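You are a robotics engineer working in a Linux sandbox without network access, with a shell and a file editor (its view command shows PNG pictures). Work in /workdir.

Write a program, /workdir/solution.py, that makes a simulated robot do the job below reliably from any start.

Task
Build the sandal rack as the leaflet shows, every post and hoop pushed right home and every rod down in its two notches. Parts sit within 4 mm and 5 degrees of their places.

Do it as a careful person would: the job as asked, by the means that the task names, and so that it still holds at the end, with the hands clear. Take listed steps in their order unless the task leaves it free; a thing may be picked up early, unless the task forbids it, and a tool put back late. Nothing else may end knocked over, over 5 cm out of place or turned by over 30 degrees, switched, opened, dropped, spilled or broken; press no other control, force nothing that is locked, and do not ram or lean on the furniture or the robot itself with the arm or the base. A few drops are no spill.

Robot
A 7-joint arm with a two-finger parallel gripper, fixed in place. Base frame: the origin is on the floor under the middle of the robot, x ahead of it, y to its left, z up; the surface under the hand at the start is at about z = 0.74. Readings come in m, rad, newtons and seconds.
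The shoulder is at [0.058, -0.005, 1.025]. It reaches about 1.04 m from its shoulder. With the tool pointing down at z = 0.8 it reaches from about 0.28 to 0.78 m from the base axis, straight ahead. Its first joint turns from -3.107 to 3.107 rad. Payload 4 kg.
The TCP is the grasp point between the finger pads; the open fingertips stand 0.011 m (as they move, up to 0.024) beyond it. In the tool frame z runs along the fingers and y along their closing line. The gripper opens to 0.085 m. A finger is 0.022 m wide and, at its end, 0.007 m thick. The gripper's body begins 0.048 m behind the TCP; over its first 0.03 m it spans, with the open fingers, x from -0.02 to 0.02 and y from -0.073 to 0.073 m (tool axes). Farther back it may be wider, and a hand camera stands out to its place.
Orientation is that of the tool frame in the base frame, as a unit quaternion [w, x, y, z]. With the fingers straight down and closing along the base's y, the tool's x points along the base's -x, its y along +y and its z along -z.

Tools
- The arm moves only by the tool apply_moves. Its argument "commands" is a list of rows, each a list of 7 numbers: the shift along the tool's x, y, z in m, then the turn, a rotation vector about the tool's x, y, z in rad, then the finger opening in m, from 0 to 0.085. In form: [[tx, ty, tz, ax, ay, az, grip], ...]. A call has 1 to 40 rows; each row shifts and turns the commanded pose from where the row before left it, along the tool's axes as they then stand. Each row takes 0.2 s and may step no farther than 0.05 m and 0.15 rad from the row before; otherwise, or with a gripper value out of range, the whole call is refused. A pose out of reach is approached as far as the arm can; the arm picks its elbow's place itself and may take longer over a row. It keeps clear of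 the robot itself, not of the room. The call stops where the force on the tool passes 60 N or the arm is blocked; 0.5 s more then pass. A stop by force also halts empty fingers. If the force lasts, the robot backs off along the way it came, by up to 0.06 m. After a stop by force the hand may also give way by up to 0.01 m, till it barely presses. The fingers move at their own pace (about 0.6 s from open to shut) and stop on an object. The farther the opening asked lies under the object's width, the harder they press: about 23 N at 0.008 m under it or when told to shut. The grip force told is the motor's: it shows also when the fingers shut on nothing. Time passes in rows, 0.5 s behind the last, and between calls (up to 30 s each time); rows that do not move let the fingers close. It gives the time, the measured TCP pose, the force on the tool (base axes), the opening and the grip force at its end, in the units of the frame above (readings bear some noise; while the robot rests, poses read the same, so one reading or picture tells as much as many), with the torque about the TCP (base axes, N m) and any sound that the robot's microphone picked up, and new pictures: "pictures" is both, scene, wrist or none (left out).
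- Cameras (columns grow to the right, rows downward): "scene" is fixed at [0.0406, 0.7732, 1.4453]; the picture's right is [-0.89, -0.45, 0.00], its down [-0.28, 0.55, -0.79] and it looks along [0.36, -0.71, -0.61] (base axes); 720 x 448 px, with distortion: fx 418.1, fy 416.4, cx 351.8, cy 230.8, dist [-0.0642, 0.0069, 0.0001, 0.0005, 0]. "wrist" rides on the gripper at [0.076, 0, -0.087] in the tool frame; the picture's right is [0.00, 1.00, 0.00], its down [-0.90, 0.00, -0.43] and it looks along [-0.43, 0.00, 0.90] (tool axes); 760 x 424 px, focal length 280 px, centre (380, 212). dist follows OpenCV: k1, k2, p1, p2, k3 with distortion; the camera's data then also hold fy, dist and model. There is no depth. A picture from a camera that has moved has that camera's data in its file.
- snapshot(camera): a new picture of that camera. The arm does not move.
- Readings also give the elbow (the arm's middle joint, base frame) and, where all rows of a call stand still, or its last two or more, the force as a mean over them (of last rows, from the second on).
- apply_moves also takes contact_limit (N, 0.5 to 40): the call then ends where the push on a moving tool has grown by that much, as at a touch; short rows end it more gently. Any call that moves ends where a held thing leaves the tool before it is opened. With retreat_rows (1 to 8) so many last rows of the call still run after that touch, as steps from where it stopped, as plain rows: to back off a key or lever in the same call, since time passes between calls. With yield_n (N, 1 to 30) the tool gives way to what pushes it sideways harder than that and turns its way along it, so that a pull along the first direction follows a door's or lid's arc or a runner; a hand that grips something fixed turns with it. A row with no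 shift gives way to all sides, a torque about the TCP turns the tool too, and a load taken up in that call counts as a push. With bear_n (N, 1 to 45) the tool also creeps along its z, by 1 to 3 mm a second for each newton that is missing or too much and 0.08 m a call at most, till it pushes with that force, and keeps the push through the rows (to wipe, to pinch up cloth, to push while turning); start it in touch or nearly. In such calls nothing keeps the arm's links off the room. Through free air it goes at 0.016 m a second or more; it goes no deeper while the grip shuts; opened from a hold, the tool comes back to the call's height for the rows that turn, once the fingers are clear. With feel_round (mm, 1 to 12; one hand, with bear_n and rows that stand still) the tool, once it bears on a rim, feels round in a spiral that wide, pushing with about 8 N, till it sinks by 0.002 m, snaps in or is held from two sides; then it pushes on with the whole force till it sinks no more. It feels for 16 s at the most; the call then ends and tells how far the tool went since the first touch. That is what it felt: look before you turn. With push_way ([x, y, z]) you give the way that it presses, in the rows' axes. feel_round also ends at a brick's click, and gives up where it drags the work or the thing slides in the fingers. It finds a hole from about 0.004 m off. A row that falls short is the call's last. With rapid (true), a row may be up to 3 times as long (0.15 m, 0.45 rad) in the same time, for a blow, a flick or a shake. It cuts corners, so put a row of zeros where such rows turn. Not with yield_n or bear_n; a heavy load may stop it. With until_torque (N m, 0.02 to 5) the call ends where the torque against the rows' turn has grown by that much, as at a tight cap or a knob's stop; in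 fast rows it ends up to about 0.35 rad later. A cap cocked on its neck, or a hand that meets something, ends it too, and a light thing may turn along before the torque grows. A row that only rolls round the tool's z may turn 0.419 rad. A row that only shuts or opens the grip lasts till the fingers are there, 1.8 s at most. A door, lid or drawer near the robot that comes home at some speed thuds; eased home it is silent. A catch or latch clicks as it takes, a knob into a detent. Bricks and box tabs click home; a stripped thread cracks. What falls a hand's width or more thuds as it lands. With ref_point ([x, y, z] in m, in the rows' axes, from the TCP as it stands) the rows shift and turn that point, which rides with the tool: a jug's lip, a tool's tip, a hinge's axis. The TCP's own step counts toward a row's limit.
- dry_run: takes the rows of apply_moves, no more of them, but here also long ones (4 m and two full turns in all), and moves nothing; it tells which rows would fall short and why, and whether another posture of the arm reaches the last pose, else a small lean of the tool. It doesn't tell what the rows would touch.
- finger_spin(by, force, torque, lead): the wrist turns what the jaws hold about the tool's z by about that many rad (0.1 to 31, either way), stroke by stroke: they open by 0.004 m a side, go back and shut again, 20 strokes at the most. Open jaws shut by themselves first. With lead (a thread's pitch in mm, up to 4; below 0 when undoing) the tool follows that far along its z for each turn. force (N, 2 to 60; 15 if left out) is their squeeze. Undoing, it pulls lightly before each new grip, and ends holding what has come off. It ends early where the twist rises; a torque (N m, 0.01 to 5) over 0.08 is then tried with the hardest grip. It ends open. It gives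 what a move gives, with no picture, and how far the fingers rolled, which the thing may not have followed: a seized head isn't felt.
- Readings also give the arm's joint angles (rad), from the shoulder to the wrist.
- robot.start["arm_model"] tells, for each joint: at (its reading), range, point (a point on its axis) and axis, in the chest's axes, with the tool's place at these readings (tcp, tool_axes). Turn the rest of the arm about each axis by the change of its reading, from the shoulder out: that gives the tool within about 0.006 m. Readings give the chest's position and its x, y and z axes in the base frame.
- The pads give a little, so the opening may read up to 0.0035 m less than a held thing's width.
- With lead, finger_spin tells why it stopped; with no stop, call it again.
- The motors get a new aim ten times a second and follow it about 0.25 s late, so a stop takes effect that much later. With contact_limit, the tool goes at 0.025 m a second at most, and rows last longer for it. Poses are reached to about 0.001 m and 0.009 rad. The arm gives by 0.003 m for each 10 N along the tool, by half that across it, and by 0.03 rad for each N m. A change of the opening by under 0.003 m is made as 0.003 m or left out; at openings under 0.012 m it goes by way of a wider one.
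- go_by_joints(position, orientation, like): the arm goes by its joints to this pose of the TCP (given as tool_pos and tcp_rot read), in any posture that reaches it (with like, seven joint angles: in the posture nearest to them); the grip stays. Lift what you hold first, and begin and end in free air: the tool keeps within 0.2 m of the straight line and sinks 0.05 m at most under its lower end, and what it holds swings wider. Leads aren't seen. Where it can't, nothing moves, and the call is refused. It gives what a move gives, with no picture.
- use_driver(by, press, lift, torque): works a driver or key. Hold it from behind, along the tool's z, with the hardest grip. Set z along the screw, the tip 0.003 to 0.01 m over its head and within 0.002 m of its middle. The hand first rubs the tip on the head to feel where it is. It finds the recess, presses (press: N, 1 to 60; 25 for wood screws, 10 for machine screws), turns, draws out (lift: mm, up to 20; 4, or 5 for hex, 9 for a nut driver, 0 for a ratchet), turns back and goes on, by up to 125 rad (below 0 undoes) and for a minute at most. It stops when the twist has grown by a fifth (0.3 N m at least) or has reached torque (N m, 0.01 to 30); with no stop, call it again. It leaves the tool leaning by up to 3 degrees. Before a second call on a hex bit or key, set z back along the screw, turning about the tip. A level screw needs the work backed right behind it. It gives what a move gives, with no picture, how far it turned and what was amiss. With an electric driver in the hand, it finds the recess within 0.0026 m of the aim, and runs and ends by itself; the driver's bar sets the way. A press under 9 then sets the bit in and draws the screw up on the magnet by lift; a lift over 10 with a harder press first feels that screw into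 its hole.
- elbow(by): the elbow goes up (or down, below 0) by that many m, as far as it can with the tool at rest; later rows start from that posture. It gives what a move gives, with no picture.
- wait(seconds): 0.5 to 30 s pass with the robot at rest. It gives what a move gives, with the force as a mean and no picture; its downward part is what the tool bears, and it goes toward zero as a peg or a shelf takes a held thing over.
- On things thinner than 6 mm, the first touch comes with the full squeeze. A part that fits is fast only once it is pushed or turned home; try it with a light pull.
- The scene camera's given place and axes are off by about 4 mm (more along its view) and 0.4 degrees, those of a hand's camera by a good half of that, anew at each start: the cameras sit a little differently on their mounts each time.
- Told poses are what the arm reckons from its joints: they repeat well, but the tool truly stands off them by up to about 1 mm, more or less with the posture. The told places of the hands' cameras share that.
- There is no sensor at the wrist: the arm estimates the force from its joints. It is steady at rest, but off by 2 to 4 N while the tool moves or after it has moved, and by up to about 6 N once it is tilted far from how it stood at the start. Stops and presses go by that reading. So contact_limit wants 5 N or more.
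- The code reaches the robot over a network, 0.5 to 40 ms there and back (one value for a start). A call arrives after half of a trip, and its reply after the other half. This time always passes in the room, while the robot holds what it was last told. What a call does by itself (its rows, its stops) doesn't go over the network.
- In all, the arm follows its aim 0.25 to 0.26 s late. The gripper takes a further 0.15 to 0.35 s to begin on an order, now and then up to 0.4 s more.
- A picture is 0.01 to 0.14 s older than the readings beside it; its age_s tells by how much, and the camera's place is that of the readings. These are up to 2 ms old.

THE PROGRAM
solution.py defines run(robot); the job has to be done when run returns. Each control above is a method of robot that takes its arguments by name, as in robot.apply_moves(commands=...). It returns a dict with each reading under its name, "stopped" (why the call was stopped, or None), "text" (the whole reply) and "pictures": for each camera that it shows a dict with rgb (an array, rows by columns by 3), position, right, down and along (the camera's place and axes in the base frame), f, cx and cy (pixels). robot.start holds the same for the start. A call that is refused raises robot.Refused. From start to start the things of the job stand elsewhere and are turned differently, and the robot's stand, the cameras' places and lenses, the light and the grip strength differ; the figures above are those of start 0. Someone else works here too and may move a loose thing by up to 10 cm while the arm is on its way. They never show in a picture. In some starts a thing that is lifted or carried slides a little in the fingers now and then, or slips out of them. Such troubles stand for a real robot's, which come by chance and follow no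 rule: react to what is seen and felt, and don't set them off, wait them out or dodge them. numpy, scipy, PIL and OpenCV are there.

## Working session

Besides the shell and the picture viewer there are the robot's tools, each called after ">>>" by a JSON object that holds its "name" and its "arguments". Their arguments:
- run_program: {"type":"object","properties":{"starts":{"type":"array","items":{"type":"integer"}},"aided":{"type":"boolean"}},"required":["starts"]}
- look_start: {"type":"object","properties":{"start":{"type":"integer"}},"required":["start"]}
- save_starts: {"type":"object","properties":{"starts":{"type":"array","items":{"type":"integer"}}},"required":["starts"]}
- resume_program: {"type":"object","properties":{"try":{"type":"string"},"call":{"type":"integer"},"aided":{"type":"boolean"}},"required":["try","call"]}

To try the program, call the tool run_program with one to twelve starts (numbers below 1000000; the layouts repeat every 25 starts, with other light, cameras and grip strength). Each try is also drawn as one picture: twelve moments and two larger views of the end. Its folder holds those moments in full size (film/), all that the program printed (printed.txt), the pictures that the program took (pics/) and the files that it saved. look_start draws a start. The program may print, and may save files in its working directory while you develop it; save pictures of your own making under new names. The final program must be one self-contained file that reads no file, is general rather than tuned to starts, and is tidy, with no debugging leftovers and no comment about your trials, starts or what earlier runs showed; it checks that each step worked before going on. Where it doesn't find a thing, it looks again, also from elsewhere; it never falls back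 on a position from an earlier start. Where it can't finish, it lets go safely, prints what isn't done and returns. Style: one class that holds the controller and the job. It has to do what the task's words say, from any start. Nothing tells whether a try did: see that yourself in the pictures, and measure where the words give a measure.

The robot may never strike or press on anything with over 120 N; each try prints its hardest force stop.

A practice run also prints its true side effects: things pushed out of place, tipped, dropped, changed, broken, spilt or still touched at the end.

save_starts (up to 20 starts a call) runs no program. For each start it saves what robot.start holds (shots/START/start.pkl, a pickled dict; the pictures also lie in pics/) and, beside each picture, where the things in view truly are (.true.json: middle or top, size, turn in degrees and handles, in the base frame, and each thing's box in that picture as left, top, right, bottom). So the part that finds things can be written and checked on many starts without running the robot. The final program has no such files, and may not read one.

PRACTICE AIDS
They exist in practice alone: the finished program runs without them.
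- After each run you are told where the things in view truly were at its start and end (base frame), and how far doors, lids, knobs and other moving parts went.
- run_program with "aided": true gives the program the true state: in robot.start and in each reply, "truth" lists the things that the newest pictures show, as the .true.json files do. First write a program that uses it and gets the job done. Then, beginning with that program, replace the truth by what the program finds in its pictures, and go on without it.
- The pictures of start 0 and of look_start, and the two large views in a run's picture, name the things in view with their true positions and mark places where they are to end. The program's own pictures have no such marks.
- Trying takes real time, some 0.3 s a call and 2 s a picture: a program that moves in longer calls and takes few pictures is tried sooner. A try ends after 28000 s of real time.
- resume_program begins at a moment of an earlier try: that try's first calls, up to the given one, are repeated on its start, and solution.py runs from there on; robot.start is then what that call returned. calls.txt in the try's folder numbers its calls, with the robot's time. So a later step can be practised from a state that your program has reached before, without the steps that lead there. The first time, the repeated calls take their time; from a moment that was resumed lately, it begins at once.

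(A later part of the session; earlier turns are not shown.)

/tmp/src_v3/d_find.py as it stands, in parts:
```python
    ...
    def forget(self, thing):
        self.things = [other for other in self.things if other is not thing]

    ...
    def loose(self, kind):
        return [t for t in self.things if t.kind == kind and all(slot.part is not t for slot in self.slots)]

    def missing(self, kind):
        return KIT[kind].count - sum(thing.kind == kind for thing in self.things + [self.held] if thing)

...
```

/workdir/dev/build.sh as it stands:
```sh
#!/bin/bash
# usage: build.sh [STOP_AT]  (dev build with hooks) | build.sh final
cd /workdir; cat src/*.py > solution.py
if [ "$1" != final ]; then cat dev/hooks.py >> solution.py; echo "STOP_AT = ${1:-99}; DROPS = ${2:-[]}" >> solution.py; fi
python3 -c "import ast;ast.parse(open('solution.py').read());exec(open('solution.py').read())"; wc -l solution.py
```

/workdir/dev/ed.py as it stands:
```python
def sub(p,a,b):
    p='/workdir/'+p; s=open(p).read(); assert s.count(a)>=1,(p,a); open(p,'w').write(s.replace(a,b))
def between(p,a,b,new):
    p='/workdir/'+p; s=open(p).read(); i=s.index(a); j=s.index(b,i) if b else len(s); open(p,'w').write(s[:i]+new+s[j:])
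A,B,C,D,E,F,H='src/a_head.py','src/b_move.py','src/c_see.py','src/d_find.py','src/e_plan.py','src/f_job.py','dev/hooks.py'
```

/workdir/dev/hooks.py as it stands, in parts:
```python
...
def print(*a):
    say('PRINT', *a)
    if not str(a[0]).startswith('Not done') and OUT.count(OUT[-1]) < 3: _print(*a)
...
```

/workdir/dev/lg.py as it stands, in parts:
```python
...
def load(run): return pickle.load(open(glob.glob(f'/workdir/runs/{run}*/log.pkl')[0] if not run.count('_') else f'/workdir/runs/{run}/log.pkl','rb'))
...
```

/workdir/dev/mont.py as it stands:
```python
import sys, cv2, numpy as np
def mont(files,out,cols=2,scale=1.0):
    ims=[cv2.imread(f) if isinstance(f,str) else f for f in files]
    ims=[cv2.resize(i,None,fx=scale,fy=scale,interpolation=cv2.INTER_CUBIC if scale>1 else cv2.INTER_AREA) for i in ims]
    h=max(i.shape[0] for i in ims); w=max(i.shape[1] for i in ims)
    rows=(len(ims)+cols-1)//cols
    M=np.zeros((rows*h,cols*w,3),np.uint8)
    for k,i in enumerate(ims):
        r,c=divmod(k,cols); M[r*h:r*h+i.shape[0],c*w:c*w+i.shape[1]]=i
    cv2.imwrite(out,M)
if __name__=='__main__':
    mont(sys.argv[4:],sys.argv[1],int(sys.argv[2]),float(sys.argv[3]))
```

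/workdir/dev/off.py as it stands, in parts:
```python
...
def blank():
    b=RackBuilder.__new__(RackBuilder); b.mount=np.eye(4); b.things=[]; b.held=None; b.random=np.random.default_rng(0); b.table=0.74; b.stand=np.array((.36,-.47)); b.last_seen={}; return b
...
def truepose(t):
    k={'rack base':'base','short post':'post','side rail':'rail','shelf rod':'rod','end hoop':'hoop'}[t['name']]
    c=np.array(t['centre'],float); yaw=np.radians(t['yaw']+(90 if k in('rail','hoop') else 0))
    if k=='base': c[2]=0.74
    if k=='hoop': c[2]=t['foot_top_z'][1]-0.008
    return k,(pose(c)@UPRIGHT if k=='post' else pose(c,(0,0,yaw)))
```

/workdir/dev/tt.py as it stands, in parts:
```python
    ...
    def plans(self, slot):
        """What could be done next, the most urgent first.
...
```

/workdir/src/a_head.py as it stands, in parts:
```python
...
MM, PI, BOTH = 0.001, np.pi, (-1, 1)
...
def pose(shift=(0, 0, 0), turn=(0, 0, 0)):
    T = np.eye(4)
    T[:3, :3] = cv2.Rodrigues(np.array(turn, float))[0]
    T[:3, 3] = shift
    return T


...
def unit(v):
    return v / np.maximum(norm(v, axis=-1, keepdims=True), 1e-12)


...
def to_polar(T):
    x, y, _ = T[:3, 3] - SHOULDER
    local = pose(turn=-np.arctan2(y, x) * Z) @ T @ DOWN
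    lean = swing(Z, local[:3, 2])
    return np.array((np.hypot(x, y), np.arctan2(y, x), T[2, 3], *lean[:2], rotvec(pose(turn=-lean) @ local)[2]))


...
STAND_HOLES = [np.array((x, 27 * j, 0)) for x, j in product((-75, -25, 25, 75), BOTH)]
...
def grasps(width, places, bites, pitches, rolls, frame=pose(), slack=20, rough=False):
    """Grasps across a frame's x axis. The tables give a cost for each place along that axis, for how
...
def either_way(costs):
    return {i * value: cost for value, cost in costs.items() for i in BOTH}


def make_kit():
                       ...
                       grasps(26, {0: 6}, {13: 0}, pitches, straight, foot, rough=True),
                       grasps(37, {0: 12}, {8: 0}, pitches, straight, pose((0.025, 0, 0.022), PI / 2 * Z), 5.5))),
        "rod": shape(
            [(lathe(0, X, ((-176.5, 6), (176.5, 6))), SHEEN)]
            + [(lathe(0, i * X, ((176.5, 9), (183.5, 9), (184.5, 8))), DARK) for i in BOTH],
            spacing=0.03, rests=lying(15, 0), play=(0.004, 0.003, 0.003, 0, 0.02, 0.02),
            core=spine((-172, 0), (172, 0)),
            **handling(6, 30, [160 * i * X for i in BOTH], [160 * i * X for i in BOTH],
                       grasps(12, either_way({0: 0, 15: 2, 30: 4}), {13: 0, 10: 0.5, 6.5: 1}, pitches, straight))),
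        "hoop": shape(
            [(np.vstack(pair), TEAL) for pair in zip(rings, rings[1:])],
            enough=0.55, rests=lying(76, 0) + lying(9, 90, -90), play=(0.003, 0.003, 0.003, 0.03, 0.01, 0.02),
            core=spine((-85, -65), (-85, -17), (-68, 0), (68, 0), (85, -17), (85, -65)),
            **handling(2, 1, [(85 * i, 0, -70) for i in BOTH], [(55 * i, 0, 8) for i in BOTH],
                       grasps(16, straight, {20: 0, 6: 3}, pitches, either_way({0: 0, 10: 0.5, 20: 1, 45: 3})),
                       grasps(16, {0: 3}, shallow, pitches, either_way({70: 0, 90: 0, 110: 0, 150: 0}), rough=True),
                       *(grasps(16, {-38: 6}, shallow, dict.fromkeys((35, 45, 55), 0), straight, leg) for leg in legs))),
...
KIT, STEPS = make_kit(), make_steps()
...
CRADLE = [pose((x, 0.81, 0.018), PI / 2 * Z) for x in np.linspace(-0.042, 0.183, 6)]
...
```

```bash
cd /workdir/dev; (echo "from ed import *"; tail -n +26 tt.py | sed '1,2s/sub(B/sub(A/') > tt2.py; python3 tt2.py && ./build.sh; rm tt2.py
cat > t9.py <<'E'
from off import *
rng=np.random.default_rng(int(sys.argv[1]) if len(sys.argv)>1 else 0)
def layout(st):
    TT={}
    for c in('scene','wrist'):
        for t in json.load(open(f'/workdir/shots/{st}/pics/000_{c}.true.json'))['things']: TT[(t['name'],tuple(t['centre']))]=t
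    b=blank(); b.things=[Record(kind=k,pose=T,failures=0) for k,T in (truepose(t) for t in TT.values() if t['name'] in('rack base','short post','side rail','shelf rod','end hoop'))]
    b.base=[t for t in b.things if t.kind=='base'][0]
    s=np.max([t.pose[:2,3] for t in b.things if t.kind=='post'],0)-(.027,.075)
    b.bench=Record(kind='rod cradle',pose=pose((*s,.74))); b.things+=[Record(kind='post stand',pose=pose((*s,.74),PI/2*Z)),b.bench]
    b.slots=[Record(step=step,kind=kind,depth=depth*MM,place=place,part=None) for step,(kind,depth,places) in enumerate(STEPS,2) for place in places]
    extra=dict(rod=[pose((.225,.80,.009),PI/2*Z)]+CRADLE[::-1][1:],hoop=[pose((.29+d,.82,.076),PI/2*Z) for d in(0,.045)],rail=[pose((.15,.02,.022),PI/2*Z),pose((.15,-.1,.022),PI/2*Z)],post=[])
    for k in extra: b.things+=[Record(kind=k,failures=0,pose=b.bench.pose@T) for T in extra[k][:max(0,b.missing(k))]]
    return b
def play(b,upto=20):
    out=[]
    for it in range(50):
        slot=next((s for s in b.slots[:upto] if not s.part),None)
        if not slot: return out
        p=next(filter(None,b.plans(slot)),None)
        if not p: return out+[f'FAIL {slot.kind} {[q.pose[:3,3] for q in b.loose(slot.kind)]}']
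        part=p.part; T=p.tool; D=b.base.pose@p.place; b.forget(part); b.things.append(part)
        if p.interim: out.append(f'RELAY {part.kind}[g{p.grasp.cost:.1f} {p.cost:.1f} r{to_polar(part.pose)[0]:.2f} tilt{np.degrees(np.arccos(-T[2,2])):.0f} ->{D[:2,3]}]'); part.failures=0
        else:
            slot.part=part
            if p.cost>6: out.append(f'{slot.kind}[g{p.grasp.cost:.1f} {p.cost:.1f} tilt{np.degrees(np.arccos(-T[2,2])):.0f}]')
        part.pose=D
    return out+['FAIL loop']
if __name__=='__main__':
  for st in range(25):
    b=layout(st)
    if len(sys.argv)>1:
        r=max((t for t in b.things if t.kind=='rail'),key=lambda t:norm(t.pose[:2,3])); r.pose=pose(0.08*unit(r.pose[:3,3]*(1,1,0)))@r.pose@pose(turn=rng.normal()*.3*Z)
    t0=time.time(); out=play(b); print(st,f'{time.time()-t0:.0f}s',*out,flush=True)
E
timeout 560 python3 t9.py
```

```text
1362 solution.py
0 14s RELAY rail[g3.0 8.8 r0.83 tilt30 ->[ 0.34 -0.28]] FAIL rod [array([0.58, 0.28, 0.75])]
1 15s RELAY rail[g3.0 8.4 r0.81 tilt30 ->[ 0.54 -0.36]] FAIL rod [array([0.54, 0.33, 0.75])]
2 12s rail[g2.6 7.1 tilt36] FAIL rod [array([0.64, 0.33, 0.75])]
3 12s FAIL rod [array([0.64, 0.33, 0.75])]
4 12s FAIL rod [array([0.58, 0.38, 0.75])]
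5 15s RELAY rail[g3.0 8.3 r0.81 tilt30 ->[ 0.47 -0.31]] FAIL rod [array([0.54, 0.33, 0.75])]
6 13s FAIL rod [array([0.58, 0.33, 0.75])]
7 14s RELAY rail[g2.9 8.2 r0.82 tilt28 ->[ 0.49 -0.28]] FAIL rod [array([0.58, 0.38, 0.75])]
8 15s RELAY rail[g3.0 8.1 r0.82 tilt30 ->[ 0.5  -0.48]] FAIL rod [array([0.54, 0.33, 0.75])]
9 12s RELAY rail[g3.0 8.4 r0.79 tilt30 ->[ 0.52 -0.44]] FAIL rod [array([0.54, 0.28, 0.75])]
10 9s FAIL rod [array([0.64, 0.33, 0.75])]
11 11s RELAY rail[g3.2 9.4 r0.87 tilt32 ->[ 0.56 -0.52]] FAIL rod [array([0.54, 0.23, 0.75])]
12 10s rail[g0.8 6.7 tilt48] FAIL rod [array([0.58, 0.33, 0.75])]
13 11s RELAY rail[g3.4 10.5 r0.90 tilt38 ->[ 0.52 -0.44]] FAIL rod [array([0.58, 0.33, 0.75])]
14 10s FAIL rod [array([0.58, 0.33, 0.75])]
15 11s RELAY rail[g2.7 7.2 r0.78 tilt19 ->[ 0.58 -0.4 ]] FAIL rod [array([0.58, 0.33, 0.75])]
16 4s FAIL post []
17 10s FAIL rod [array([0.54, 0.28, 0.75])]
18 9s FAIL rod [array([0.58, 0.43, 0.75])]
19 4s FAIL post []
20 10s FAIL rod [array([0.58, 0.38, 0.75])]
21 11s FAIL rod [array([0.54, 0.28, 0.75])]
22 10s FAIL rod [array([0.54, 0.33, 0.75])]
23 4s FAIL post []
24 10s FAIL rod [array([0.58, 0.38, 0.75])]
```

```bash
cd /workdir/dev; for r in ../runs/01[348]_start*; do echo $r $(grep -m1 "find eight" $r/trace.txt | cut -c22-34) $(grep -m1 "find hoop" $r/trace.txt | cut -c14-80) $(grep -m1 "find rod" $r/trace.txt | grep -o "\[[0-9]*, [0-9]*, [0-9]*" | sort | tail -1); done; python3 lg.py 018_start4 v1 v2 v3 v147
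```

```text
../runs/013_start0 [[361, -520, [[635, 301, 817, 0.87, 830.0], [685, 301, 817, 0.85, 817.0]] views [576, 271, 748
../runs/013_start13 [[361, -469, [[634, 352, 816, 0.83, 722.0], [684, 352, 816, 0.8, 632.0]] views [542, 342, 756
../runs/013_start16 [[360, -420, [[635, 400, 817, 0.86, 637.0], [685, 400, 817, 0.82, 517.0]] views [544, 390, 757
../runs/013_start23 [[360, -519, [[636, 301, 816, 0.85, 810.0], [686, 301, 816, 0.83, 825.0]] views [544, 291, 756
../runs/014_start0 [[361, -520, [[635, 301, 817, 0.87, 836.0], [685, 301, 817, 0.85, 805.0]] views [576, 271, 748
../runs/014_start1 [[311, -470, [[585, 351, 817, 0.88, 864.0], [635, 351, 817, 0.86, 780.0]] views [530, 340, 748
../runs/014_start13 [[360, -469, [[634, 352, 816, 0.85, 749.0], [684, 352, 816, 0.82, 681.0]] views [542, 342, 756
../runs/014_start16 [[360, -420, [[635, 400, 816, 0.85, 639.0], [685, 400, 816, 0.82, 517.0]] views [544, 390, 757
../runs/014_start2 [[410, -470, [[684, 351, 815, 0.86, 755.0], [734, 351, 816, 0.81, 531.0]] views [592, 341, 756
../runs/014_start5 [[309, -470, [[585, 350, 817, 0.88, 865.0], [635, 350, 817, 0.86, 774.0]] views [531, 338, 748
../runs/014_start8 [[310, -471, [[585, 349, 817, 0.87, 834.0], [635, 350, 817, 0.85, 756.0]] views [531, 319, 747
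../runs/014_start9 [[309, -520, [[584, 300, 816, 0.86, 840.0], [634, 300, 815, 0.85, 800.0]] views [492, 290, 756
../runs/018_start11 [[310, -570, [[635, 251, 816, 0.86, 864.0], [585, 251, 816, 0.85, 875.0]] views [493, 240, 756
../runs/018_start12 [[360, -470, [[636, 350, 816, 0.85, 766.0], [685, 350, 816, 0.83, 684.0]] views [581, 336, 747
../runs/018_start15 [[360, -471, [[635, 350, 817, 0.86, 793.0], [685, 350, 817, 0.85, 717.0]] views [566, 360, 755
../runs/018_start4 [[360, -420, [[635, 400, 817, 0.86, 653.0], [685, 400, 817, 0.85, 559.0]] views [585, 372, 749
../runs/018_start6 [[360, -470, [[634, 351, 816, 0.87, 813.0], [684, 351, 816, 0.85, 752.0]] views [542, 340, 757
../runs/018_start7 [[359, -420, [[635, 401, 817, 0.86, 690.0], [684, 401, 817, 0.85, 569.0]] views [586, 374, 748
```

View /workdir/pics/a.png

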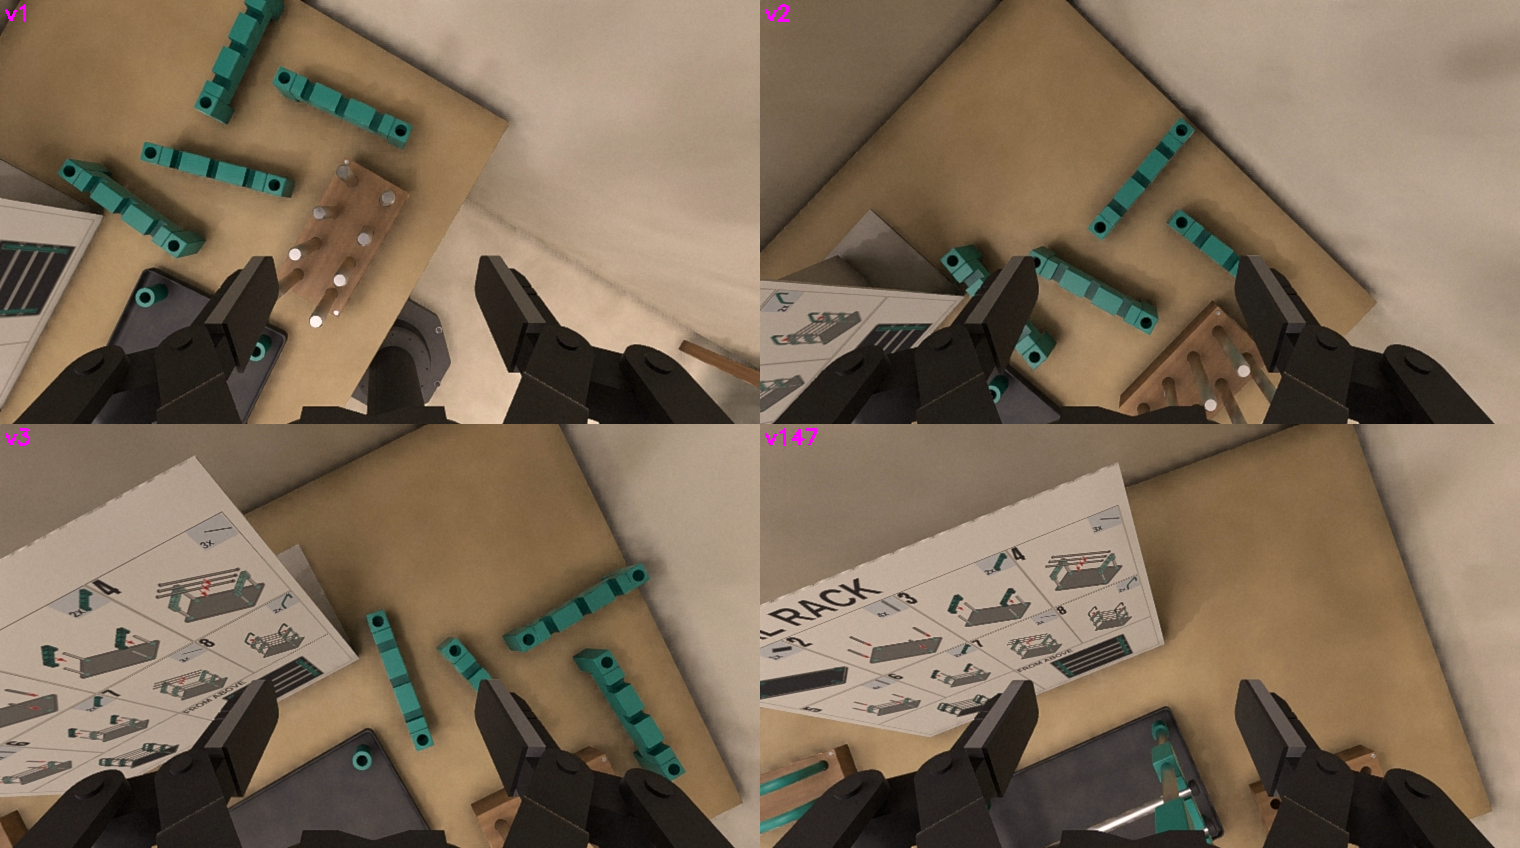

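```bash
cd /workdir/dev
cat > tt.py <<'E'
from ed import *
sub(A,'''{13: 0, 10: 0.5, 6.5: 1}, pitches, straight))),''','''{13: 0, 10: 0.5, 6.5: 1}, pitches, straight),
                       grasps(12, either_way({a: a / 20 for a in range(45, 160, 15)}), {10: 0, 6.5: 1}, pitches,
                              straight, rough=True))),''')
sub('dev/t9.py',"    for k in extra:","    b.things=[t for t in b.things if t.kind!='post']; extra['post']=[pose(turn=PI/2*Z)@pose(MM*c)@KIT['post'].rests[0] for c in STAND_HOLES]\n    for k in extra:")
sub('dev/t9.py',"pose((.29+d,.82,.076),PI/2*Z) for d in(0,.045)","pose((.275+d,.82,.076),PI/2*Z) for d in(0,.05)")
E
python3 tt.py; ./build.sh; timeout 570 python3 t9.py
```

```text
1364 solution.py
0 15s RELAY rail[g3.0 8.8 r0.83 tilt30 ->[ 0.34 -0.28]] RELAY rod[g7.8 11.4 r0.59 tilt0 ->[0.45 0.29]]
1 16s RELAY rail[g3.0 8.4 r0.81 tilt30 ->[ 0.54 -0.36]] RELAY rod[g7.8 11.5 r0.58 tilt0 ->[0.4  0.34]]
2 12s rail[g2.6 7.1 tilt36] RELAY rod[g7.8 11.4 r0.66 tilt0 ->[0.41 0.34]]
3 12s RELAY rod[g7.8 11.5 r0.66 tilt0 ->[0.41 0.34]]
4 13s RELAY rod[g7.8 11.3 r0.65 tilt0 ->[0.36 0.39]]
5 15s RELAY rail[g3.0 8.3 r0.81 tilt30 ->[ 0.47 -0.31]] RELAY rod[g7.8 11.2 r0.58 tilt0 ->[0.4  0.34]]
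6 14s RELAY rod[g7.8 11.4 r0.62 tilt0 ->[0.41 0.34]]
7 14s RELAY rail[g2.9 8.2 r0.82 tilt28 ->[ 0.49 -0.28]] RELAY rod[g7.8 11.2 r0.65 tilt0 ->[0.36 0.39]]
8 16s RELAY rail[g3.0 8.1 r0.82 tilt30 ->[ 0.5  -0.48]] RELAY rod[g7.8 11.4 r0.58 tilt0 ->[0.4  0.34]]
9 16s RELAY rail[g3.0 8.4 r0.79 tilt30 ->[ 0.52 -0.44]] RELAY rod[g7.8 11.5 r0.55 tilt0 ->[0.45 0.29]]
10 13s RELAY rod[g7.8 11.5 r0.66 tilt0 ->[0.41 0.34]]
11 16s RELAY rail[g3.2 9.4 r0.87 tilt32 ->[ 0.56 -0.52]] RELAY rod[g7.8 11.4 r0.53 tilt0 ->[0.45 0.24]]
12 13s rail[g0.8 6.7 tilt48] RELAY rod[g7.8 11.3 r0.62 tilt0 ->[0.41 0.34]]
13 15s RELAY rail[g3.4 10.5 r0.90 tilt38 ->[ 0.52 -0.44]] RELAY rod[g7.8 11.4 r0.62 tilt0 ->[0.41 0.34]]
14 13s RELAY rod[g7.8 11.4 r0.62 tilt0 ->[0.41 0.34]]
15 14s RELAY rail[g2.7 7.2 r0.78 tilt19 ->[ 0.58 -0.4 ]] RELAY rod[g7.8 11.4 r0.62 tilt0 ->[0.41 0.34]]
16 6s
17 15s RELAY rod[g7.8 11.4 r0.55 tilt0 ->[0.45 0.29]]
18 12s RELAY rod[g7.8 11.3 r0.68 tilt0 ->[0.32 0.44]]
19 15s rail[g4.6 8.7 tilt36] RELAY rod[g7.8 11.5 r0.55 tilt0 ->[0.45 0.29]]
20 13s RELAY rod[g7.8 11.4 r0.65 tilt0 ->[0.36 0.39]]
21 14s RELAY rod[g7.8 11.5 r0.55 tilt0 ->[0.45 0.29]]
22 14s RELAY rod[g7.8 11.4 r0.58 tilt0 ->[0.4  0.34]]
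23 6s rail[g0.8 6.6 tilt48]
24 12s RELAY rod[g7.8 11.5 r0.65 tilt0 ->[0.36 0.39]]
```

>>> {"name": "run_program", "arguments": {"starts": [0,1,4,7,11,12,15,19], "aided": true}}

```text
start 0: the program ran to its end; ended at 2554 s after 811 calls; force stops 0; side effects: none; picture: runs/019_start0/film.png
truly, at the start (base frame, m): rack base middle [0.52, -0.15, 0.755], turned -83.0 degrees; short post middle [0.333, -0.445, 0.806], turned -90.0 degrees; short post middle [0.333, -0.495, 0.806], turned -90.0 degrees; short post middle [0.333, -0.545, 0.806], turned -90.0 degrees; short post middle [0.333, -0.595, 0.806], turned -90.0 degrees; side rail middle [0.33, -0.255, 0.762], turned 4.0 degrees; side rail middle [0.647, -0.448, 0.762], turned 104.0 degrees; shelf rod middle [0.318, 0.29, 0.758], turned -90.0 degrees; shelf rod middle [0.363, 0.29, 0.758], turned -90.0 degrees; shelf rod middle [0.408, 0.29, 0.758], turned -90.0 degrees; short post middle [0.387, -0.445, 0.806], turned -90.0 degrees; short post middle [0.387, -0.495, 0.806], turned -90.0 degrees; short post middle [0.387, -0.545, 0.806], turned -90.0 degrees; short post middle [0.387, -0.595, 0.806], turned -90.0 degrees; side rail middle [0.542, -0.538, 0.762], turned -101.0 degrees; side rail middle [0.553, -0.669, 0.762], turned 127.0 degrees
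truly, at the end (base frame, m): rack base middle [0.519, -0.15, 0.755], turned -83.0 degrees; short post middle [0.623, -0.299, 0.805], turned -83.0 degrees; short post middle [0.416, -0.002, 0.929], turned -138.0 degrees; short post middle [0.416, -0.001, 0.805], turned -15.0 degrees; short post middle [0.623, -0.299, 0.929], turned -106.0 degrees; side rail middle [0.539, -0.309, 0.867], turned 97.0 degrees; side rail middle [0.539, -0.309, 0.991], turned 97.0 degrees; shelf rod middle [0.469, -0.154, 0.884], turned 97.0 degrees; shelf rod middle [0.57, -0.144, 1.008], turned 97.0 degrees; shelf rod middle [0.52, -0.15, 1.008], turned 97.0 degrees; short post middle [0.454, -0.319, 0.805], turned -39.0 degrees; short post middle [0.585, 0.019, 0.929], turned 59.0 degrees; short post middle [0.585, 0.019, 0.805], turned -38.0 degrees; short post middle [0.455, -0.319, 0.929], turned -61.0 degrees; side rail middle [0.5, 0.009, 0.867], turned -83.0 degrees; side rail middle [0.501, 0.009, 0.991], turned -83.0 degrees
Setback: a post slipped out of the fingers.
Setback: no rim was felt under a post.
Setback: a rod slipped out of the fingers.
Setback: no post lies where it can be taken.
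Setback: no rim was felt under a post.
Setback: the post is held in a way in which it can't be fitted.
Setback: the fingers did not get round a post.
Setback: a rod slipped out of the fingers.
The rack is built.
filled 20 calls 811 views 382 real 2095 cpu 424 po0.4/0.6 po0.2/0.6 po0.2/0.0[1] po0.0/-0.0 ra0.6/0.3 ra0.6/0.3 ro5.8/1.9 ro1.7/0.4 ro1.2/0.3 po0.7/0.5 po0.7/0.4 po0.2/0.9 po0.4/-0.7[30] ra0.5/-0.2 ra0.2/-0.3 ro1.2/0.9 ro1.2/0.2 ro1.9/-0.2 ho0.5/0.4 ho0.6/0.8

start 1: the program ran to its end; ended at 1515 s after 484 calls; force stops 0; side effects: none; picture: runs/019_start1/film.png
truly, at the start (base frame, m): rack base middle [0.483, -0.064, 0.755], turned -97.0 degrees; short post middle [0.283, -0.395, 0.806], turned -90.0 degrees; short post middle [0.283, -0.445, 0.806], turned -90.0 degrees; short post middle [0.283, -0.495, 0.806], turned -90.0 degrees; short post middle [0.283, -0.545, 0.806], turned -90.0 degrees; side rail middle [0.671, -0.318, 0.762], turned 96.0 degrees; side rail middle [0.486, -0.433, 0.762], turned -127.0 degrees; shelf rod middle [0.217, 0.368, 0.749], turned -89.0 degrees; shelf rod middle [0.314, 0.34, 0.758], turned -90.0 degrees; shelf rod middle [0.359, 0.34, 0.758], turned -90.0 degrees; short post middle [0.337, -0.395, 0.806], turned -90.0 degrees; short post middle [0.337, -0.445, 0.806], turned -90.0 degrees; short post middle [0.337, -0.495, 0.806], turned -90.0 degrees; short post middle [0.337, -0.545, 0.806], turned -90.0 degrees; side rail middle [0.385, -0.316, 0.762], turned -86.0 degrees; side rail middle [0.696, -0.495, 0.762], turned -51.0 degrees
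truly, at the end (base frame, m): rack base middle [0.482, -0.064, 0.755], turned -97.0 degrees; short post middle [0.378, -0.213, 0.805], turned -52.0 degrees; short post middle [0.586, 0.084, 0.805], turned -30.0 degrees; short post middle [0.379, -0.213, 0.929], turned -53.0 degrees; short post middle [0.417, 0.105, 0.929], turned -7.0 degrees; side rail middle [0.463, -0.223, 0.991], turned 83.0 degrees; side rail middle [0.463, -0.223, 0.867], turned -97.0 degrees; shelf rod middle [0.532, -0.07, 0.884], turned 83.0 degrees; shelf rod middle [0.432, -0.059, 0.884], turned 83.0 degrees; shelf rod middle [0.482, -0.065, 0.884], turned 83.0 degrees; short post middle [0.547, -0.233, 0.805], turned -74.0 degrees; short post middle [0.417, 0.105, 0.805], turned 16.0 degrees; short post middle [0.547, -0.234, 0.929], turned -75.0 degrees; short post middle [0.586, 0.085, 0.929], turned -52.0 degrees; side rail middle [0.502, 0.095, 0.867], turned -97.0 degrees; side rail middle [0.502, 0.095, 0.991], turned 83.0 degrees
Setback: a rail is not where it was.
Setback: a rod is not where it was.
Setback: the arm fell short (None).
The rack is built.
filled 20 calls 484 views 252 real 1279 cpu 163 po0.6/1.9 po0.2/1.1 po0.3/1.0 po0.3/0.2 ra0.7/0.2 ra0.2/0.4 ro1.6/1.1 ro2.4/1.2 ro2.9/1.6 po0.6/1.2 po0.2/0.7 po0.3/0.6 po0.1/0.3 ra0.6/0.5[2] ra0.2/0.7 ro1.7/0.5 ro2.1/1.4 ro2.8/0.6 ho1.3/2.9 ho0.9/0.2 ho1.4/3.3 ho0.4/1.6

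start 4: the program ran to its end; ended at 1161 s after 388 calls; force stops 0; side effects: none; picture: runs/019_start4/film.png
truly, at the start (base frame, m): rack base middle [0.458, -0.058, 0.755], turned 94.0 degrees; short post middle [0.333, -0.345, 0.806], turned -90.0 degrees; short post middle [0.333, -0.395, 0.806], turned -90.0 degrees; short post middle [0.333, -0.445, 0.806], turned -90.0 degrees; short post middle [0.333, -0.495, 0.806], turned -90.0 degrees; side rail middle [0.632, -0.308, 0.762], turned -96.0 degrees; side rail middle [0.554, -0.415, 0.762], turned -75.0 degrees; shelf rod middle [0.318, 0.39, 0.758], turned -90.0 degrees; shelf rod middle [0.363, 0.39, 0.758], turned -90.0 degrees; shelf rod middle [0.408, 0.39, 0.758], turned -90.0 degrees; short post middle [0.387, -0.345, 0.806], turned -90.0 degrees; short post middle [0.387, -0.395, 0.806], turned -90.0 degrees; short post middle [0.387, -0.445, 0.806], turned -90.0 degrees; short post middle [0.387, -0.495, 0.806], turned -90.0 degrees; side rail middle [0.447, -0.576, 0.762], turned 96.0 degrees; side rail middle [0.612, -0.572, 0.762], turned 4.0 degrees
truly, at the end (base frame, m): rack base middle [0.458, -0.058, 0.755], turned 94.0 degrees; short post middle [0.384, -0.223, 0.805], turned -63.0 degrees; short post middle [0.362, 0.096, 0.805], turned 4.0 degrees; short post middle [0.363, 0.096, 0.929], turned 4.0 degrees; short post middle [0.385, -0.224, 0.929], turned -41.0 degrees; side rail middle [0.469, -0.218, 0.867], turned -86.0 degrees; side rail middle [0.447, 0.102, 0.867], turned -86.0 degrees; shelf rod middle [0.508, -0.054, 0.884], turned 94.0 degrees; shelf rod middle [0.459, -0.059, 0.884], turned 94.0 degrees; shelf rod middle [0.409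, -0.062, 0.884], turned 94.0 degrees; short post middle [0.554, -0.212, 0.805], turned -64.0 degrees; short post middle [0.532, 0.108, 0.805], turned -41.0 degrees; short post middle [0.532, 0.108, 0.929], turned -64.0 degrees; short post middle [0.554, -0.212, 0.929], turned -64.0 degrees; side rail middle [0.47, -0.218, 0.991], turned 94.0 degrees; side rail middle [0.448, 0.102, 0.991], turned 94.0 degrees
The rack is built.
filled 20 calls 388 views 188 real 959 cpu 104 po0.3/-0.1 po0.6/-0.3 po0.3/0.7 po0.3/-1.1 ra0.7/-0.0 ra0.4/-0.3 ro2.3/1.2 ro2.7/0.3 ro0.9/-0.9 po0.3/-0.1 po0.4/-0.9 po0.3/0.3 po0.2/0.5 ra0.7/-0.0 ra0.6/-0.1 ro0.7/-0.5 ro1.7/0.4 ro2.1/0.3 ho0.3/-0.5 ho1.6/0.7

start 7: the program ran to its end; ended at 2250 s after 794 calls; force stops 0; side effects: none; picture: runs/019_start7/film.png
truly, at the start (base frame, m): rack base middle [0.474, 0.02, 0.755], turned 1.0 degrees; short post middle [0.333, -0.345, 0.806], turned -90.0 degrees; short post middle [0.333, -0.395, 0.806], turned -90.0 degrees; short post middle [0.333, -0.445, 0.806], turned -90.0 degrees; short post middle [0.333, -0.495, 0.806], turned -90.0 degrees; side rail middle [0.422, -0.137, 0.762], turned 89.0 degrees; side rail middle [0.541, -0.344, 0.762], turned -69.0 degrees; shelf rod middle [0.278, 0.352, 0.749], turned -84.0 degrees; shelf rod middle [0.352, 0.39, 0.758], turned -96.0 degrees; shelf rod middle [0.408, 0.39, 0.758], turned -90.0 degrees; short post middle [0.387, -0.345, 0.806], turned -90.0 degrees; short post middle [0.387, -0.395, 0.806], turned -90.0 degrees; short post middle [0.387, -0.445, 0.806], turned -90.0 degrees; short post middle [0.387, -0.495, 0.806], turned -90.0 degrees; side rail middle [0.568, -0.451, 0.762], turned -96.0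 degrees; side rail middle [0.635, -0.58, 0.762], turned -74.0 degrees
truly, at the end (base frame, m): rack base middle [0.474, 0.021, 0.755], turned 1.0 degrees; short post middle [0.313, 0.105, 0.805], turned 1.0 degrees; short post middle [0.635, -0.062, 0.805], turned -44.0 degrees; short post middle [0.314, -0.065, 0.929], turned -79.0 degrees; short post middle [0.633, 0.108, 0.929], turned -23.0 degrees; side rail middle [0.314, 0.02, 0.867], turned -179.0 degrees; side rail middle [0.634, 0.023, 0.867], turned 1.0 degrees; shelf rod middle [0.474, 0.021, 0.884], turned -180.0 degrees; shelf rod middle [0.475, -0.029, 0.884], turned -179.0 degrees; shelf rod middle [0.474, 0.071, 0.884], turned -180.0 degrees; short post middle [0.315, -0.065, 0.805], turned -67.0 degrees; short post middle [0.633, 0.108, 0.805], turned 1.0 degrees; short post middle [0.313, 0.105, 0.929], turned 22.0 degrees; short post middle [0.635, -0.062, 0.929], turned -68.0 degrees; side rail middle [0.314, 0.02, 0.991], turned 1.0 degrees; side rail middle [0.634, 0.023, 0.991], turned -179.0 degrees
Setback: a hoop would not go in.
Setback: a hoop would not go in.
Setback: the fingers did not get round a hoop.
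Setback: the fingers did not get round a hoop.
Setback: no hoop lies where it can be taken.
Setback: no hoop lies where it can be taken.
filled 19 calls 794 views 442 real 2108 cpu 350 po0.2/-0.4 po0.3/-1.3 po0.2/-0.3 po0.2/0.3 ra0.1/-0.3 ra0.1/-0.1 ro0.4/-0.3 ro0.7/-1.3 ro1.3/-0.7 po1.0/0.3 po0.5/0.0 po0.3/-0.2 po0.4/0.0 ra0.5/-0.7 ra0.6/-0.4 ro1.9/0.1 ro0.8/-0.1 ro1.6/-1.3 ho0.8/-0.3[41]

start 11: the program ran to its end; ended at 1608 s after 504 calls; force stops 0; side effects: none; picture: runs/019_start11/film.png
truly, at the start (base frame, m): rack base middle [0.398, -0.167, 0.755], turned 87.0 degrees; short post middle [0.283, -0.495, 0.806], turned -90.0 degrees; short post middle [0.283, -0.545, 0.806], turned -90.0 degrees; short post middle [0.283, -0.595, 0.806], turned -90.0 degrees; short post middle [0.283, -0.645, 0.806], turned -90.0 degrees; side rail middle [0.537, -0.41, 0.762], turned -79.0 degrees; side rail middle [0.478, -0.491, 0.762], turned 90.0 degrees; shelf rod middle [0.223, 0.235, 0.749], turned -84.0 degrees; shelf rod middle [0.313, 0.24, 0.758], turned -90.0 degrees; shelf rod middle [0.358, 0.24, 0.758], turned -90.0 degrees; short post middle [0.337, -0.495, 0.806], turned -90.0 degrees; short post middle [0.337, -0.545, 0.806], turned -90.0 degrees; short post middle [0.337, -0.595, 0.806], turned -90.0 degrees; short post middle [0.337, -0.645, 0.806], turned -90.0 degrees; side rail middle [0.488, -0.588, 0.762], turned -86.0 degrees; side rail middle [0.505, -0.744, 0.762], turned 95.0 degrees
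truly, at the end (base frame, m): rack base middle [0.396, -0.166, 0.755], turned 87.0 degrees; short post middle [0.49, -0.011, 0.805], turned -26.0 degrees; short post middle [0.303, -0.322, 0.929], turned -62.0 degrees; short post middle [0.49, -0.012, 0.929], turned -46.0 degrees; side rail middle [0.387, -0.327, 0.867], turned -93.0 degrees; side rail middle [0.405, -0.007, 0.867], turned 87.0 degrees; shelf rod middle [0.346, -0.165, 0.884], turned 87.0 degrees; shelf rod middle [0.396, -0.167, 1.008], turned 87.0 degrees; short post middle [0.302, -0.322, 0.805], turned -103.0 degrees; short post middle [0.32, -0.002, 0.805], turned -71.0 degrees; short post middle [0.472, -0.331, 0.805], turned -70.0 degrees; short post middle [0.32, -0.002, 0.929], turned -24.0 degrees; side rail middle [0.405, -0.007, 0.991], turned 87.0 degrees; shelf rod middle [0.346, -0.163, 1.008], turned -93.0 degrees; shelf rod middle [0.396, -0.167, 0.884], turned 87.0 degrees; shelf rod middle [0.446, -0.17, 0.884], turned 87.0 degrees
Setback: a rod slipped out of the fingers.
Setback: a rod is not where it was.
Setback: a post does not sit right.
Setback: a rod slipped out of the fingers.
The rack is built.
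filled 20 calls 504 views 265 real 1366 cpu 214 po0.4/-0.1 po0.1/0.6 po0.5/1.1 po0.5/0.1 ra0.8/-0.5[1] ra0.5/-0.4 ro2.2/1.0 ro1.6/0.7 ro0.7/-1.2 po0.1/0.5 po0.1/-0.5 po0.4/1.6 po0.1/2.6 po4.0/11.9 po0.0/0.6 ra0.8/-0.2 ra0.3/-0.2[1] ro1.0/-0.1 ro1.4/1.4 ro1.5/0.1 ho0.5/-0.8 ho1.4/2.3 ho0.9/1.1

start 12: the program ran to its end; ended at 1091 s after 350 calls; force stops 0; side effects: none; picture: runs/019_start12/film.png
truly, at the start (base frame, m): rack base middle [0.472, -0.082, 0.755], turned 177.0 degrees; short post middle [0.333, -0.395, 0.806], turned -90.0 degrees; short post middle [0.333, -0.445, 0.806], turned -90.0 degrees; short post middle [0.333, -0.495, 0.806], turned -90.0 degrees; short post middle [0.333, -0.545, 0.806], turned -90.0 degrees; side rail middle [0.427, -0.336, 0.762], turned -93.0 degrees; side rail middle [0.645, -0.532, 0.762], turned -87.0 degrees; shelf rod middle [0.266, 0.324, 0.749], turned -94.0 degrees; shelf rod middle [0.363, 0.34, 0.758], turned -90.0 degrees; shelf rod middle [0.408, 0.34, 0.758], turned -90.0 degrees; short post middle [0.387, -0.395, 0.806], turned -90.0 degrees; short post middle [0.387, -0.445, 0.806], turned -90.0 degrees; short post middle [0.387, -0.495, 0.806], turned -90.0 degrees; short post middle [0.387, -0.545, 0.806], turned -90.0 degrees; side rail middle [0.602, -0.432, 0.762], turned -116.0 degrees; side rail middle [0.712, -0.616, 0.762], turned 82.0 degrees
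truly, at the end (base frame, m): rack base middle [0.472, -0.082, 0.755], turned 177.0 degrees; short post middle [0.628, -0.174, 0.805], turned -48.0 degrees; short post middle [0.507, -0.039, 0.753], turned -7.0 degrees; side rail middle [0.645, -0.532, 0.762], turned -87.0 degrees; shelf rod middle [0.474, -0.032, 0.884], turned 177.0 degrees; shelf rod middle [0.473, -0.083, 0.884], turned 177.0 degrees; shelf rod middle [0.47, -0.132, 0.884], turned 177.0 degrees; short post middle [0.636, -0.005, 0.805], turned -48.0 degrees; short post middle [0.636, -0.005, 0.929], turned -2.0 degrees; short post middle [0.628, -0.174, 0.929], turned -102.0 degrees; short post middle [0.317, 0.01, 0.805], turned -25.0 degrees; side rail middle [0.632, -0.09, 0.867], turned 177.0 degrees; side rail middle [0.712, -0.616, 0.762], turned 82.0 degrees; shelf rod middle [0.453, 0.34, 0.758], turned -90.0 degrees; shelf rod middle [0.496, 0.34, 0.758], turned -90.0 degrees; shelf rod middle [0.58, 0.336, 0.749], turned -94.0 degrees
Setback: a post slipped out of the fingers.
Setback: no post lies where it can be taken.
Setback: no post lies where it can be taken.
filled 12 calls 350 views 185 real 960 cpu 222 po0.3/0.4[1] po0.2/1.2 po0.2/-0.6 po0.1/0.7 ra0.2/0.6 ra0.2/0.5 ro0.9/-0.6 ro0.7/-1.4 ro1.8/2.8 ro1.2/1.0 po1.6/1.6 po0.7/0.2 po1.2/0.9

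start 15: the program ran to its end; ended at 1177 s after 384 calls; force stops 0; side effects: none; picture: runs/019_start15/film.png
truly, at the start (base frame, m): rack base middle [0.488, -0.065, 0.755], turned -97.0 degrees; short post middle [0.333, -0.395, 0.806], turned -90.0 degrees; short post middle [0.333, -0.445, 0.806], turned -90.0 degrees; short post middle [0.333, -0.495, 0.806], turned -90.0 degrees; short post middle [0.333, -0.545, 0.806], turned -90.0 degrees; side rail middle [0.563, -0.541, 0.762], turned 85.0 degrees; side rail middle [0.583, -0.373, 0.762], turned -129.0 degrees; shelf rod middle [0.296, 0.248, 0.758], turned -85.0 degrees; shelf rod middle [0.363, 0.34, 0.758], turned -90.0 degrees; shelf rod middle [0.408, 0.34, 0.758], turned -90.0 degrees; short post middle [0.387, -0.395, 0.806], turned -90.0 degrees; short post middle [0.387, -0.445, 0.806], turned -90.0 degrees; short post middle [0.387, -0.495, 0.806], turned -90.0 degrees; short post middle [0.387, -0.545, 0.806], turned -90.0 degrees; side rail middle [0.548, -0.479, 0.762], turned -89.0 degrees; side rail middle [0.518, -0.634, 0.762], turned -69.0 degrees
truly, at the end (base frame, m): rack base middle [0.486, -0.066, 0.755], turned -98.0 degrees; short post middle [0.423, 0.103, 0.929], turned -30.0 degrees; short post middle [0.381, -0.214, 0.929], turned -30.0 degrees; short post middle [0.423, 0.103, 0.805], turned 16.0 degrees; short post middle [0.549, -0.236, 0.805], turned -75.0 degrees; side rail middle [0.465, -0.226, 0.991], turned 82.0 degrees; side rail middle [0.465, -0.225, 0.867], turned -98.0 degrees; shelf rod middle [0.436, -0.061, 1.008], turned 83.0 degrees; shelf rod middle [0.485, -0.067, 0.884], turned 83.0 degrees; shelf rod middle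 [0.437, -0.06, 0.884], turned 83.0 degrees; short post middle [0.591, 0.081, 0.929], turned -52.0 degrees; short post middle [0.549, -0.237, 0.929], turned -75.0 degrees; short post middle [0.591, 0.081, 0.805], turned -29.0 degrees; short post middle [0.381, -0.214, 0.805], turned -52.0 degrees; side rail middle [0.507, 0.092, 0.867], turned -98.0 degrees; side rail middle [0.507, 0.092, 0.991], turned -97.0 degrees
The rack is built.
filled 20 calls 384 views 188 real 1000 cpu 102 po0.1/0.8 po0.4/-0.1 po0.2/0.1 po0.3/0.1 ra0.3/-0.3 ra0.6/0.3 ro1.1/0.1 ro2.9/1.0 ro1.6/4.2 po0.6/1.2 po0.3/-0.0 po0.2/0.5 po0.4/0.9 ra0.3/-0.2 ra0.4/0.3 ro2.7/1.6 ro1.6/0.6 ro2.3/-0.0 ho0.2/-0.3 ho1.0/1.2

start 19: the program ran to its end; ended at 1284 s after 408 calls; force stops 0; side effects: none; picture: runs/019_start19/film.png
truly, at the start (base frame, m): rack base middle [0.49, -0.123, 0.755], turned -96.0 degrees; short post middle [0.283, -0.445, 0.806], turned -90.0 degrees; short post middle [0.283, -0.495, 0.806], turned -90.0 degrees; side rail middle [0.493, -0.383, 0.762], turned -80.0 degrees; side rail middle [0.549, -0.483, 0.762], turned -103.0 degrees; shelf rod middle [0.233, 0.257, 0.749], turned -91.0 degrees; shelf rod middle [0.313, 0.29, 0.758], turned -90.0 degrees; shelf rod middle [0.358, 0.29, 0.758], turned -90.0 degrees; short post middle [0.337, -0.445, 0.806], turned -90.0 degrees; short post middle [0.337, -0.495, 0.806], turned -90.0 degrees; short post middle [0.337, -0.545, 0.806], turned -90.0 degrees; short post middle [0.337, -0.595, 0.806], turned -90.0 degrees; side rail middle [0.665, -0.669, 0.762], turned -167.0 degrees; side rail middle [0.358, -0.689, 0.762], turned 88.0 degrees; shelf rod middle [0.403, 0.29, 0.758], turned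 -90.0 degrees; shelf rod middle [0.447, 0.326, 0.758], turned -90.0 degrees
truly, at the end (base frame, m): rack base middle [0.489, -0.123, 0.755], turned -96.0 degrees; short post middle [0.388, -0.273, 0.805], turned -51.0 degrees; short post middle [0.388, -0.273, 0.929], turned -73.0 degrees; short post middle [0.59, 0.027, 0.805], turned -51.0 degrees; short post middle [0.591, 0.028, 0.929], turned -73.0 degrees; side rail middle [0.473, -0.282, 0.867], turned -96.0 degrees; side rail middle [0.506, 0.036, 0.867], turned -96.0 degrees; shelf rod middle [0.44, -0.119, 1.008], turned 84.0 degrees; shelf rod middle [0.49, -0.123, 1.008], turned 84.0 degrees; shelf rod middle [0.54, -0.128, 1.008], turned 84.0 degrees; short post middle [0.557, -0.291, 0.805], turned -73.0 degrees; short post middle [0.557, -0.291, 0.929], turned -96.0 degrees; short post middle [0.421, 0.045, 0.805], turned 17.0 degrees; short post middle [0.422, 0.045, 0.929], turned 3.0 degrees; side rail middle [0.506, 0.036, 0.991], turned -96.0 degrees; side rail middle [0.473, -0.282, 0.991], turned 84.0 degrees
Setback: a rail slipped out of the fingers.
Setback: a rod slipped out of the fingers.
The rack is built.
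filled 20 calls 408 views 215 real 1074 cpu 145 po0.3/-0.0 po0.0/-0.3 po0.2/-0.2 po0.1/-0.0 ra0.2/0.0 ra0.3/0.0 ro0.8/-1.3 ro0.7/-0.1 ro0.7/-0.8 po0.5/-0.4 po0.3/0.1 po0.4/0.2 po0.6/-0.9 ra0.2/-0.1[1] ra0.6/-0.1 ro0.6/-0.8 ro1.0/-0.2 ro1.5/-1.1 ho1.5/-1.2 ho0.4/0.5
```

```bash
cd /workdir; cat > dev/tr.sh <<'E'
#!/bin/bash
# tr.sh RUN FROM_REGEX [N] [EXCLUDE]
awk "/$2/{p=1} p" /workdir/runs/$1/trace.txt | grep -v "${4:-^    fit\|probe\|settle\|TRUE\|unfold}" | sed 's/the commanded pose is now the measured one//; s/0000000000[0-9]*//' | cut -c1-170 | head -${3:-40}
E
chmod +x dev/tr.sh; dev/tr.sh 019_start12 "left the tool" 42; echo; dev/tr.sh 019_start7 "SLOT 18" 40 "TRUE\|settle"
```

```text
    STOP 59 stopped in row 24: the held thing left the tool;  [-0.1  0.4 -0.   1.5  0.   1.3 -0. ] [0.507, -0.0599, 1.0164] [-2.2, 0.2, -1.3] 0.0
PRINT Setback: a post slipped out of the fingers.
  find post 1 [[508, -37, 754, 0.84, 283.0]] views 31
SLOT 2 post call 71 view 43 t 239.6
    noplan [[508.0, -37.0, 754.0]]
    noplan [[508.0, -37.0, 754.0]]
    plan [ 386.6 -546.6  805.2] g 0  0.016 cost 0.1 tilt 1 [-0.   1.2  0.2]
  peck [0. 0. 0.] [0.3] True
  inspect [ 0.2 -0.6]
SLOT 3 post call 86 view 50 t 311.7
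    noplan [[508.0, -37.0, 754.0]]
    plan [ 333.1 -444.7  805.9] g 0  0.016 cost 0.6 tilt 0 [ 0.   0.9 -0.2]
  peck [0. 0. 0.] [-0.8] True
  inspect [0.1 0.7]
SLOT 4 rail call 105 view 57 t 377.3
    noplan [[508.0, -37.0, 754.0]]
    plan [ 601.5 -432.4  762.5] g 0.2  0.026 cost 0.8 tilt 12 [ 0.1  0.8 -0.3]
  peck [0. 0. 0.] [ 0.  -0.1] True
  inspect [0.2 0.6]
SLOT 5 rail call 122 view 67 t 446.3
    noplan [[508.0, -37.0, 754.0]]
    plan [ 427.3 -335.8  762.8] g 2  0.026 cost 2.2 tilt 0 [-0.   0.8 -0.6]
  peck [0. 0. 0.] [1.2 0.4] True
  inspect [0.2 0.5]
SLOT 6 rod call 140 view 77 t 514.8
    noplan [[508.0, -37.0, 754.0]]
    plan [266.7 324.3 749.4] g 1  0.012 cost 1.1 tilt 0 [ 0.   0.4 -0.5]
  peck [0. 0. 0.] [1.5 1.4] True
  inspect [ 0.9 -0.6]
SLOT 7 rod call 159 view 84 t 580.9
    noplan [[508.0, -37.0, 754.0]]
    plan [475.6 -32.8 883.1] g 0 RELAY 0.012 cost 6.5 tilt 0 [-0.   0.9 -0. ]
SLOT 6 rod call 180 view 94 t 637.9
    plan [318.8 338.9 756.9] g 0  0.012 cost 1.3 tilt 0 [ 0.   0.5 -0.7]
  peck [0. 0. 0.] [-2.3 -0.8] True
  inspect [ 0.7 -1.4]
SLOT 7 rod call 196 view 101 t 683.5
    plan [364.5 340.6 757.1] g 0.5  0.012 cost 1.4 tilt 12 [-0.4  0.4 -0.2]
  peck [0. 0. 0.] [-3.  -1.4] True
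  inspect [1.8 2.8]
SLOT 8 rod call 216 view 108 t 733.0
    plan [409.5 340.3 757.5] g 0.5  0.012 cost 1.3 tilt 12 [-0.4  0.5 -0.4]

SLOT 18 hoop call 353 view 170 t 1102.0
    plan [634.5 400.8 816.5] g 0.5  0.016 cost 2.2 tilt 10 [-0.1  1.1 -0.9]
    probe 355 10 left [-0.4  0.5 -0.4] z 889.2 F [-0.4, 1.2, 1.0]  gap 0.0355
    fit 207 hoop [170] [0.3, -0.0, 0.5, -0.9, -8.3, -1.2] 0.93 255
    fit 208 hoop [8, 170, 170] [0.2, 0.1, 0.3, -2.4, -6.8, -2.0] 0.92 1220
    probe 356 8 left [-0.4  0.2 -0.5] z 820.4 F [-1.3, 0.3, -0.1]  gap 0.0355
    fit 209 hoop [171] [-0.1, 0.1, -0.1, 1.1, -1.3, 0.6] 0.9 304
    probe 358 30 left [ 0.4  0.6 -0.1] z 861.2 F [-0.4, -0.4, -1.9]  gap 0.0156
    fit 210 hoop [172] [0.0, -0.0, -0.0, 2.9, 0.0, -0.0] 0.85 245
    fit 211 base [173] [-0.0, 0.1, 0.0, 0.0, 0.0, 1.0] 0.7 521
    probe 361 6 left [-0.1  0.1 -0.1] z 1099.9 F [-0.1, -0.2, 1.5]  gap 0.0156
    fit 212 base [173, 174] [-0.0, 0.0, 0.0, 0.0, 0.0, -0.3] 0.68 933
    probe 362 6 left [ 0.  -0.3  0.3] z 1091.3 F [-0.5, 0.4, 1.3]  gap 0.0156
    probe 365 5 left [ 0.4 -0.3  2.1] z 1082.2 F [0.0, 0.9, 4.3]  gap 0.0156
    grip v 176 [0.8, 0.2, 0.6, 12.3, 28.5, 4.0] feet [[2.8, -1.0, 2.8], [2.7, -0.3, -2.0]] 0.71 154
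  peck [0. 0. 0.] [10.5 16.9] False
    probe 366 20 left [-0.6  0.2 -2.4] z 1103.8 F [0.2, -0.5, -1.7]  gap 0.0156
    probe 369 5 left [ 0.3  0.3 24.6] z 1088.2 F [-0.5, 1.1, -0.1] stop gap 0.0156
  rim [-0.0, 0.1, -0.4, -0.0, -0.0, 0.0]
    probe 370 20 left [-0.1  0.4 -0.7] z 1095.7 F [0.1, 0.1, -1.6]  gap 0.0156
    fit 213 base [177] [-0.5, 0.0, 0.0, 0.0, 0.0, -0.5] 0.64 396
    probe 371 6 left [ 0.3 -0.3  0.5] z 1091.7 F [0.2, 1.9, -0.3]  gap 0.0156
    probe 376 5 left [0.1 0.6 6.8] z 1087.4 F [0.2, 0.5, 1.6] stop gap 0.0156
  peck [0. 0. 0.] [19.4 19. ] False
    probe 377 20 left [-1.1  0.1  0.3] z 1096.6 F [0.2, 0.6, -1.1]  gap 0.0156
    fit 214 base [180] [-0.0, -0.0, 0.0, 0.0, 0.0, 0.5] 0.63 389
    probe 378 6 left [ 0.6  0.  -0. ] z 1091.2 F [0.0, 1.0, 1.4]  gap 0.0156
    probe 380 5 left [ 0.2 -0.   7.4] z 1087.6 F [-0.3, 0.5, 0.9] stop gap 0.0156
  peck [-1.4  0.   0. ] [19.6 19.2] False
    probe 381 20 left [-0.3  0.   0.4] z 1096.8 F [0.0, 0.6, -2.0]  gap 0.0156
    fit 215 base [183] [-0.3, -0.1, 0.0, 0.0, 0.0, -0.3] 0.62 355
    probe 382 6 left [ 0.3  0.  -0.6] z 1090.6 F [-0.1, 0.3, 0.4]  gap 0.0156
    probe 386 5 left [0.4 0.4 7.7] z 1087.6 F [-0.8, 0.7, 1.0] stop gap 0.0156
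  peck [-0.7 -1.2  0. ] [19.7 19.2] False
    probe 387 20 left [-0.1 -0.2  0.5] z 1096.9 F [-0.1, 1.5, -2.0]  gap 0.0156
    fit 216 base [186] [1.2, 0.1, 0.0, 0.0, 0.0, -0.1] 0.58 286
    probe 388 6 left [-0.4  0.1 -0.7] z 1090.5 F [-1.0, -0.1, 0.6]  gap 0.0156
    probe 390 5 left [-0.7 -0.4  3.4] z 1082.9 F [-0.6, 0.7, 0.1] stop gap 0.0156
    grip v 188 [-1.5, -0.0, 0.9, 8.9, 27.4, 1.5] feet [[0.6, -0.8, 3.0], [0.3, -0.5, -1.6]] 0.7 152
  peck [ 0.7 -1.2  0. ] [10.7 17. ] False
```

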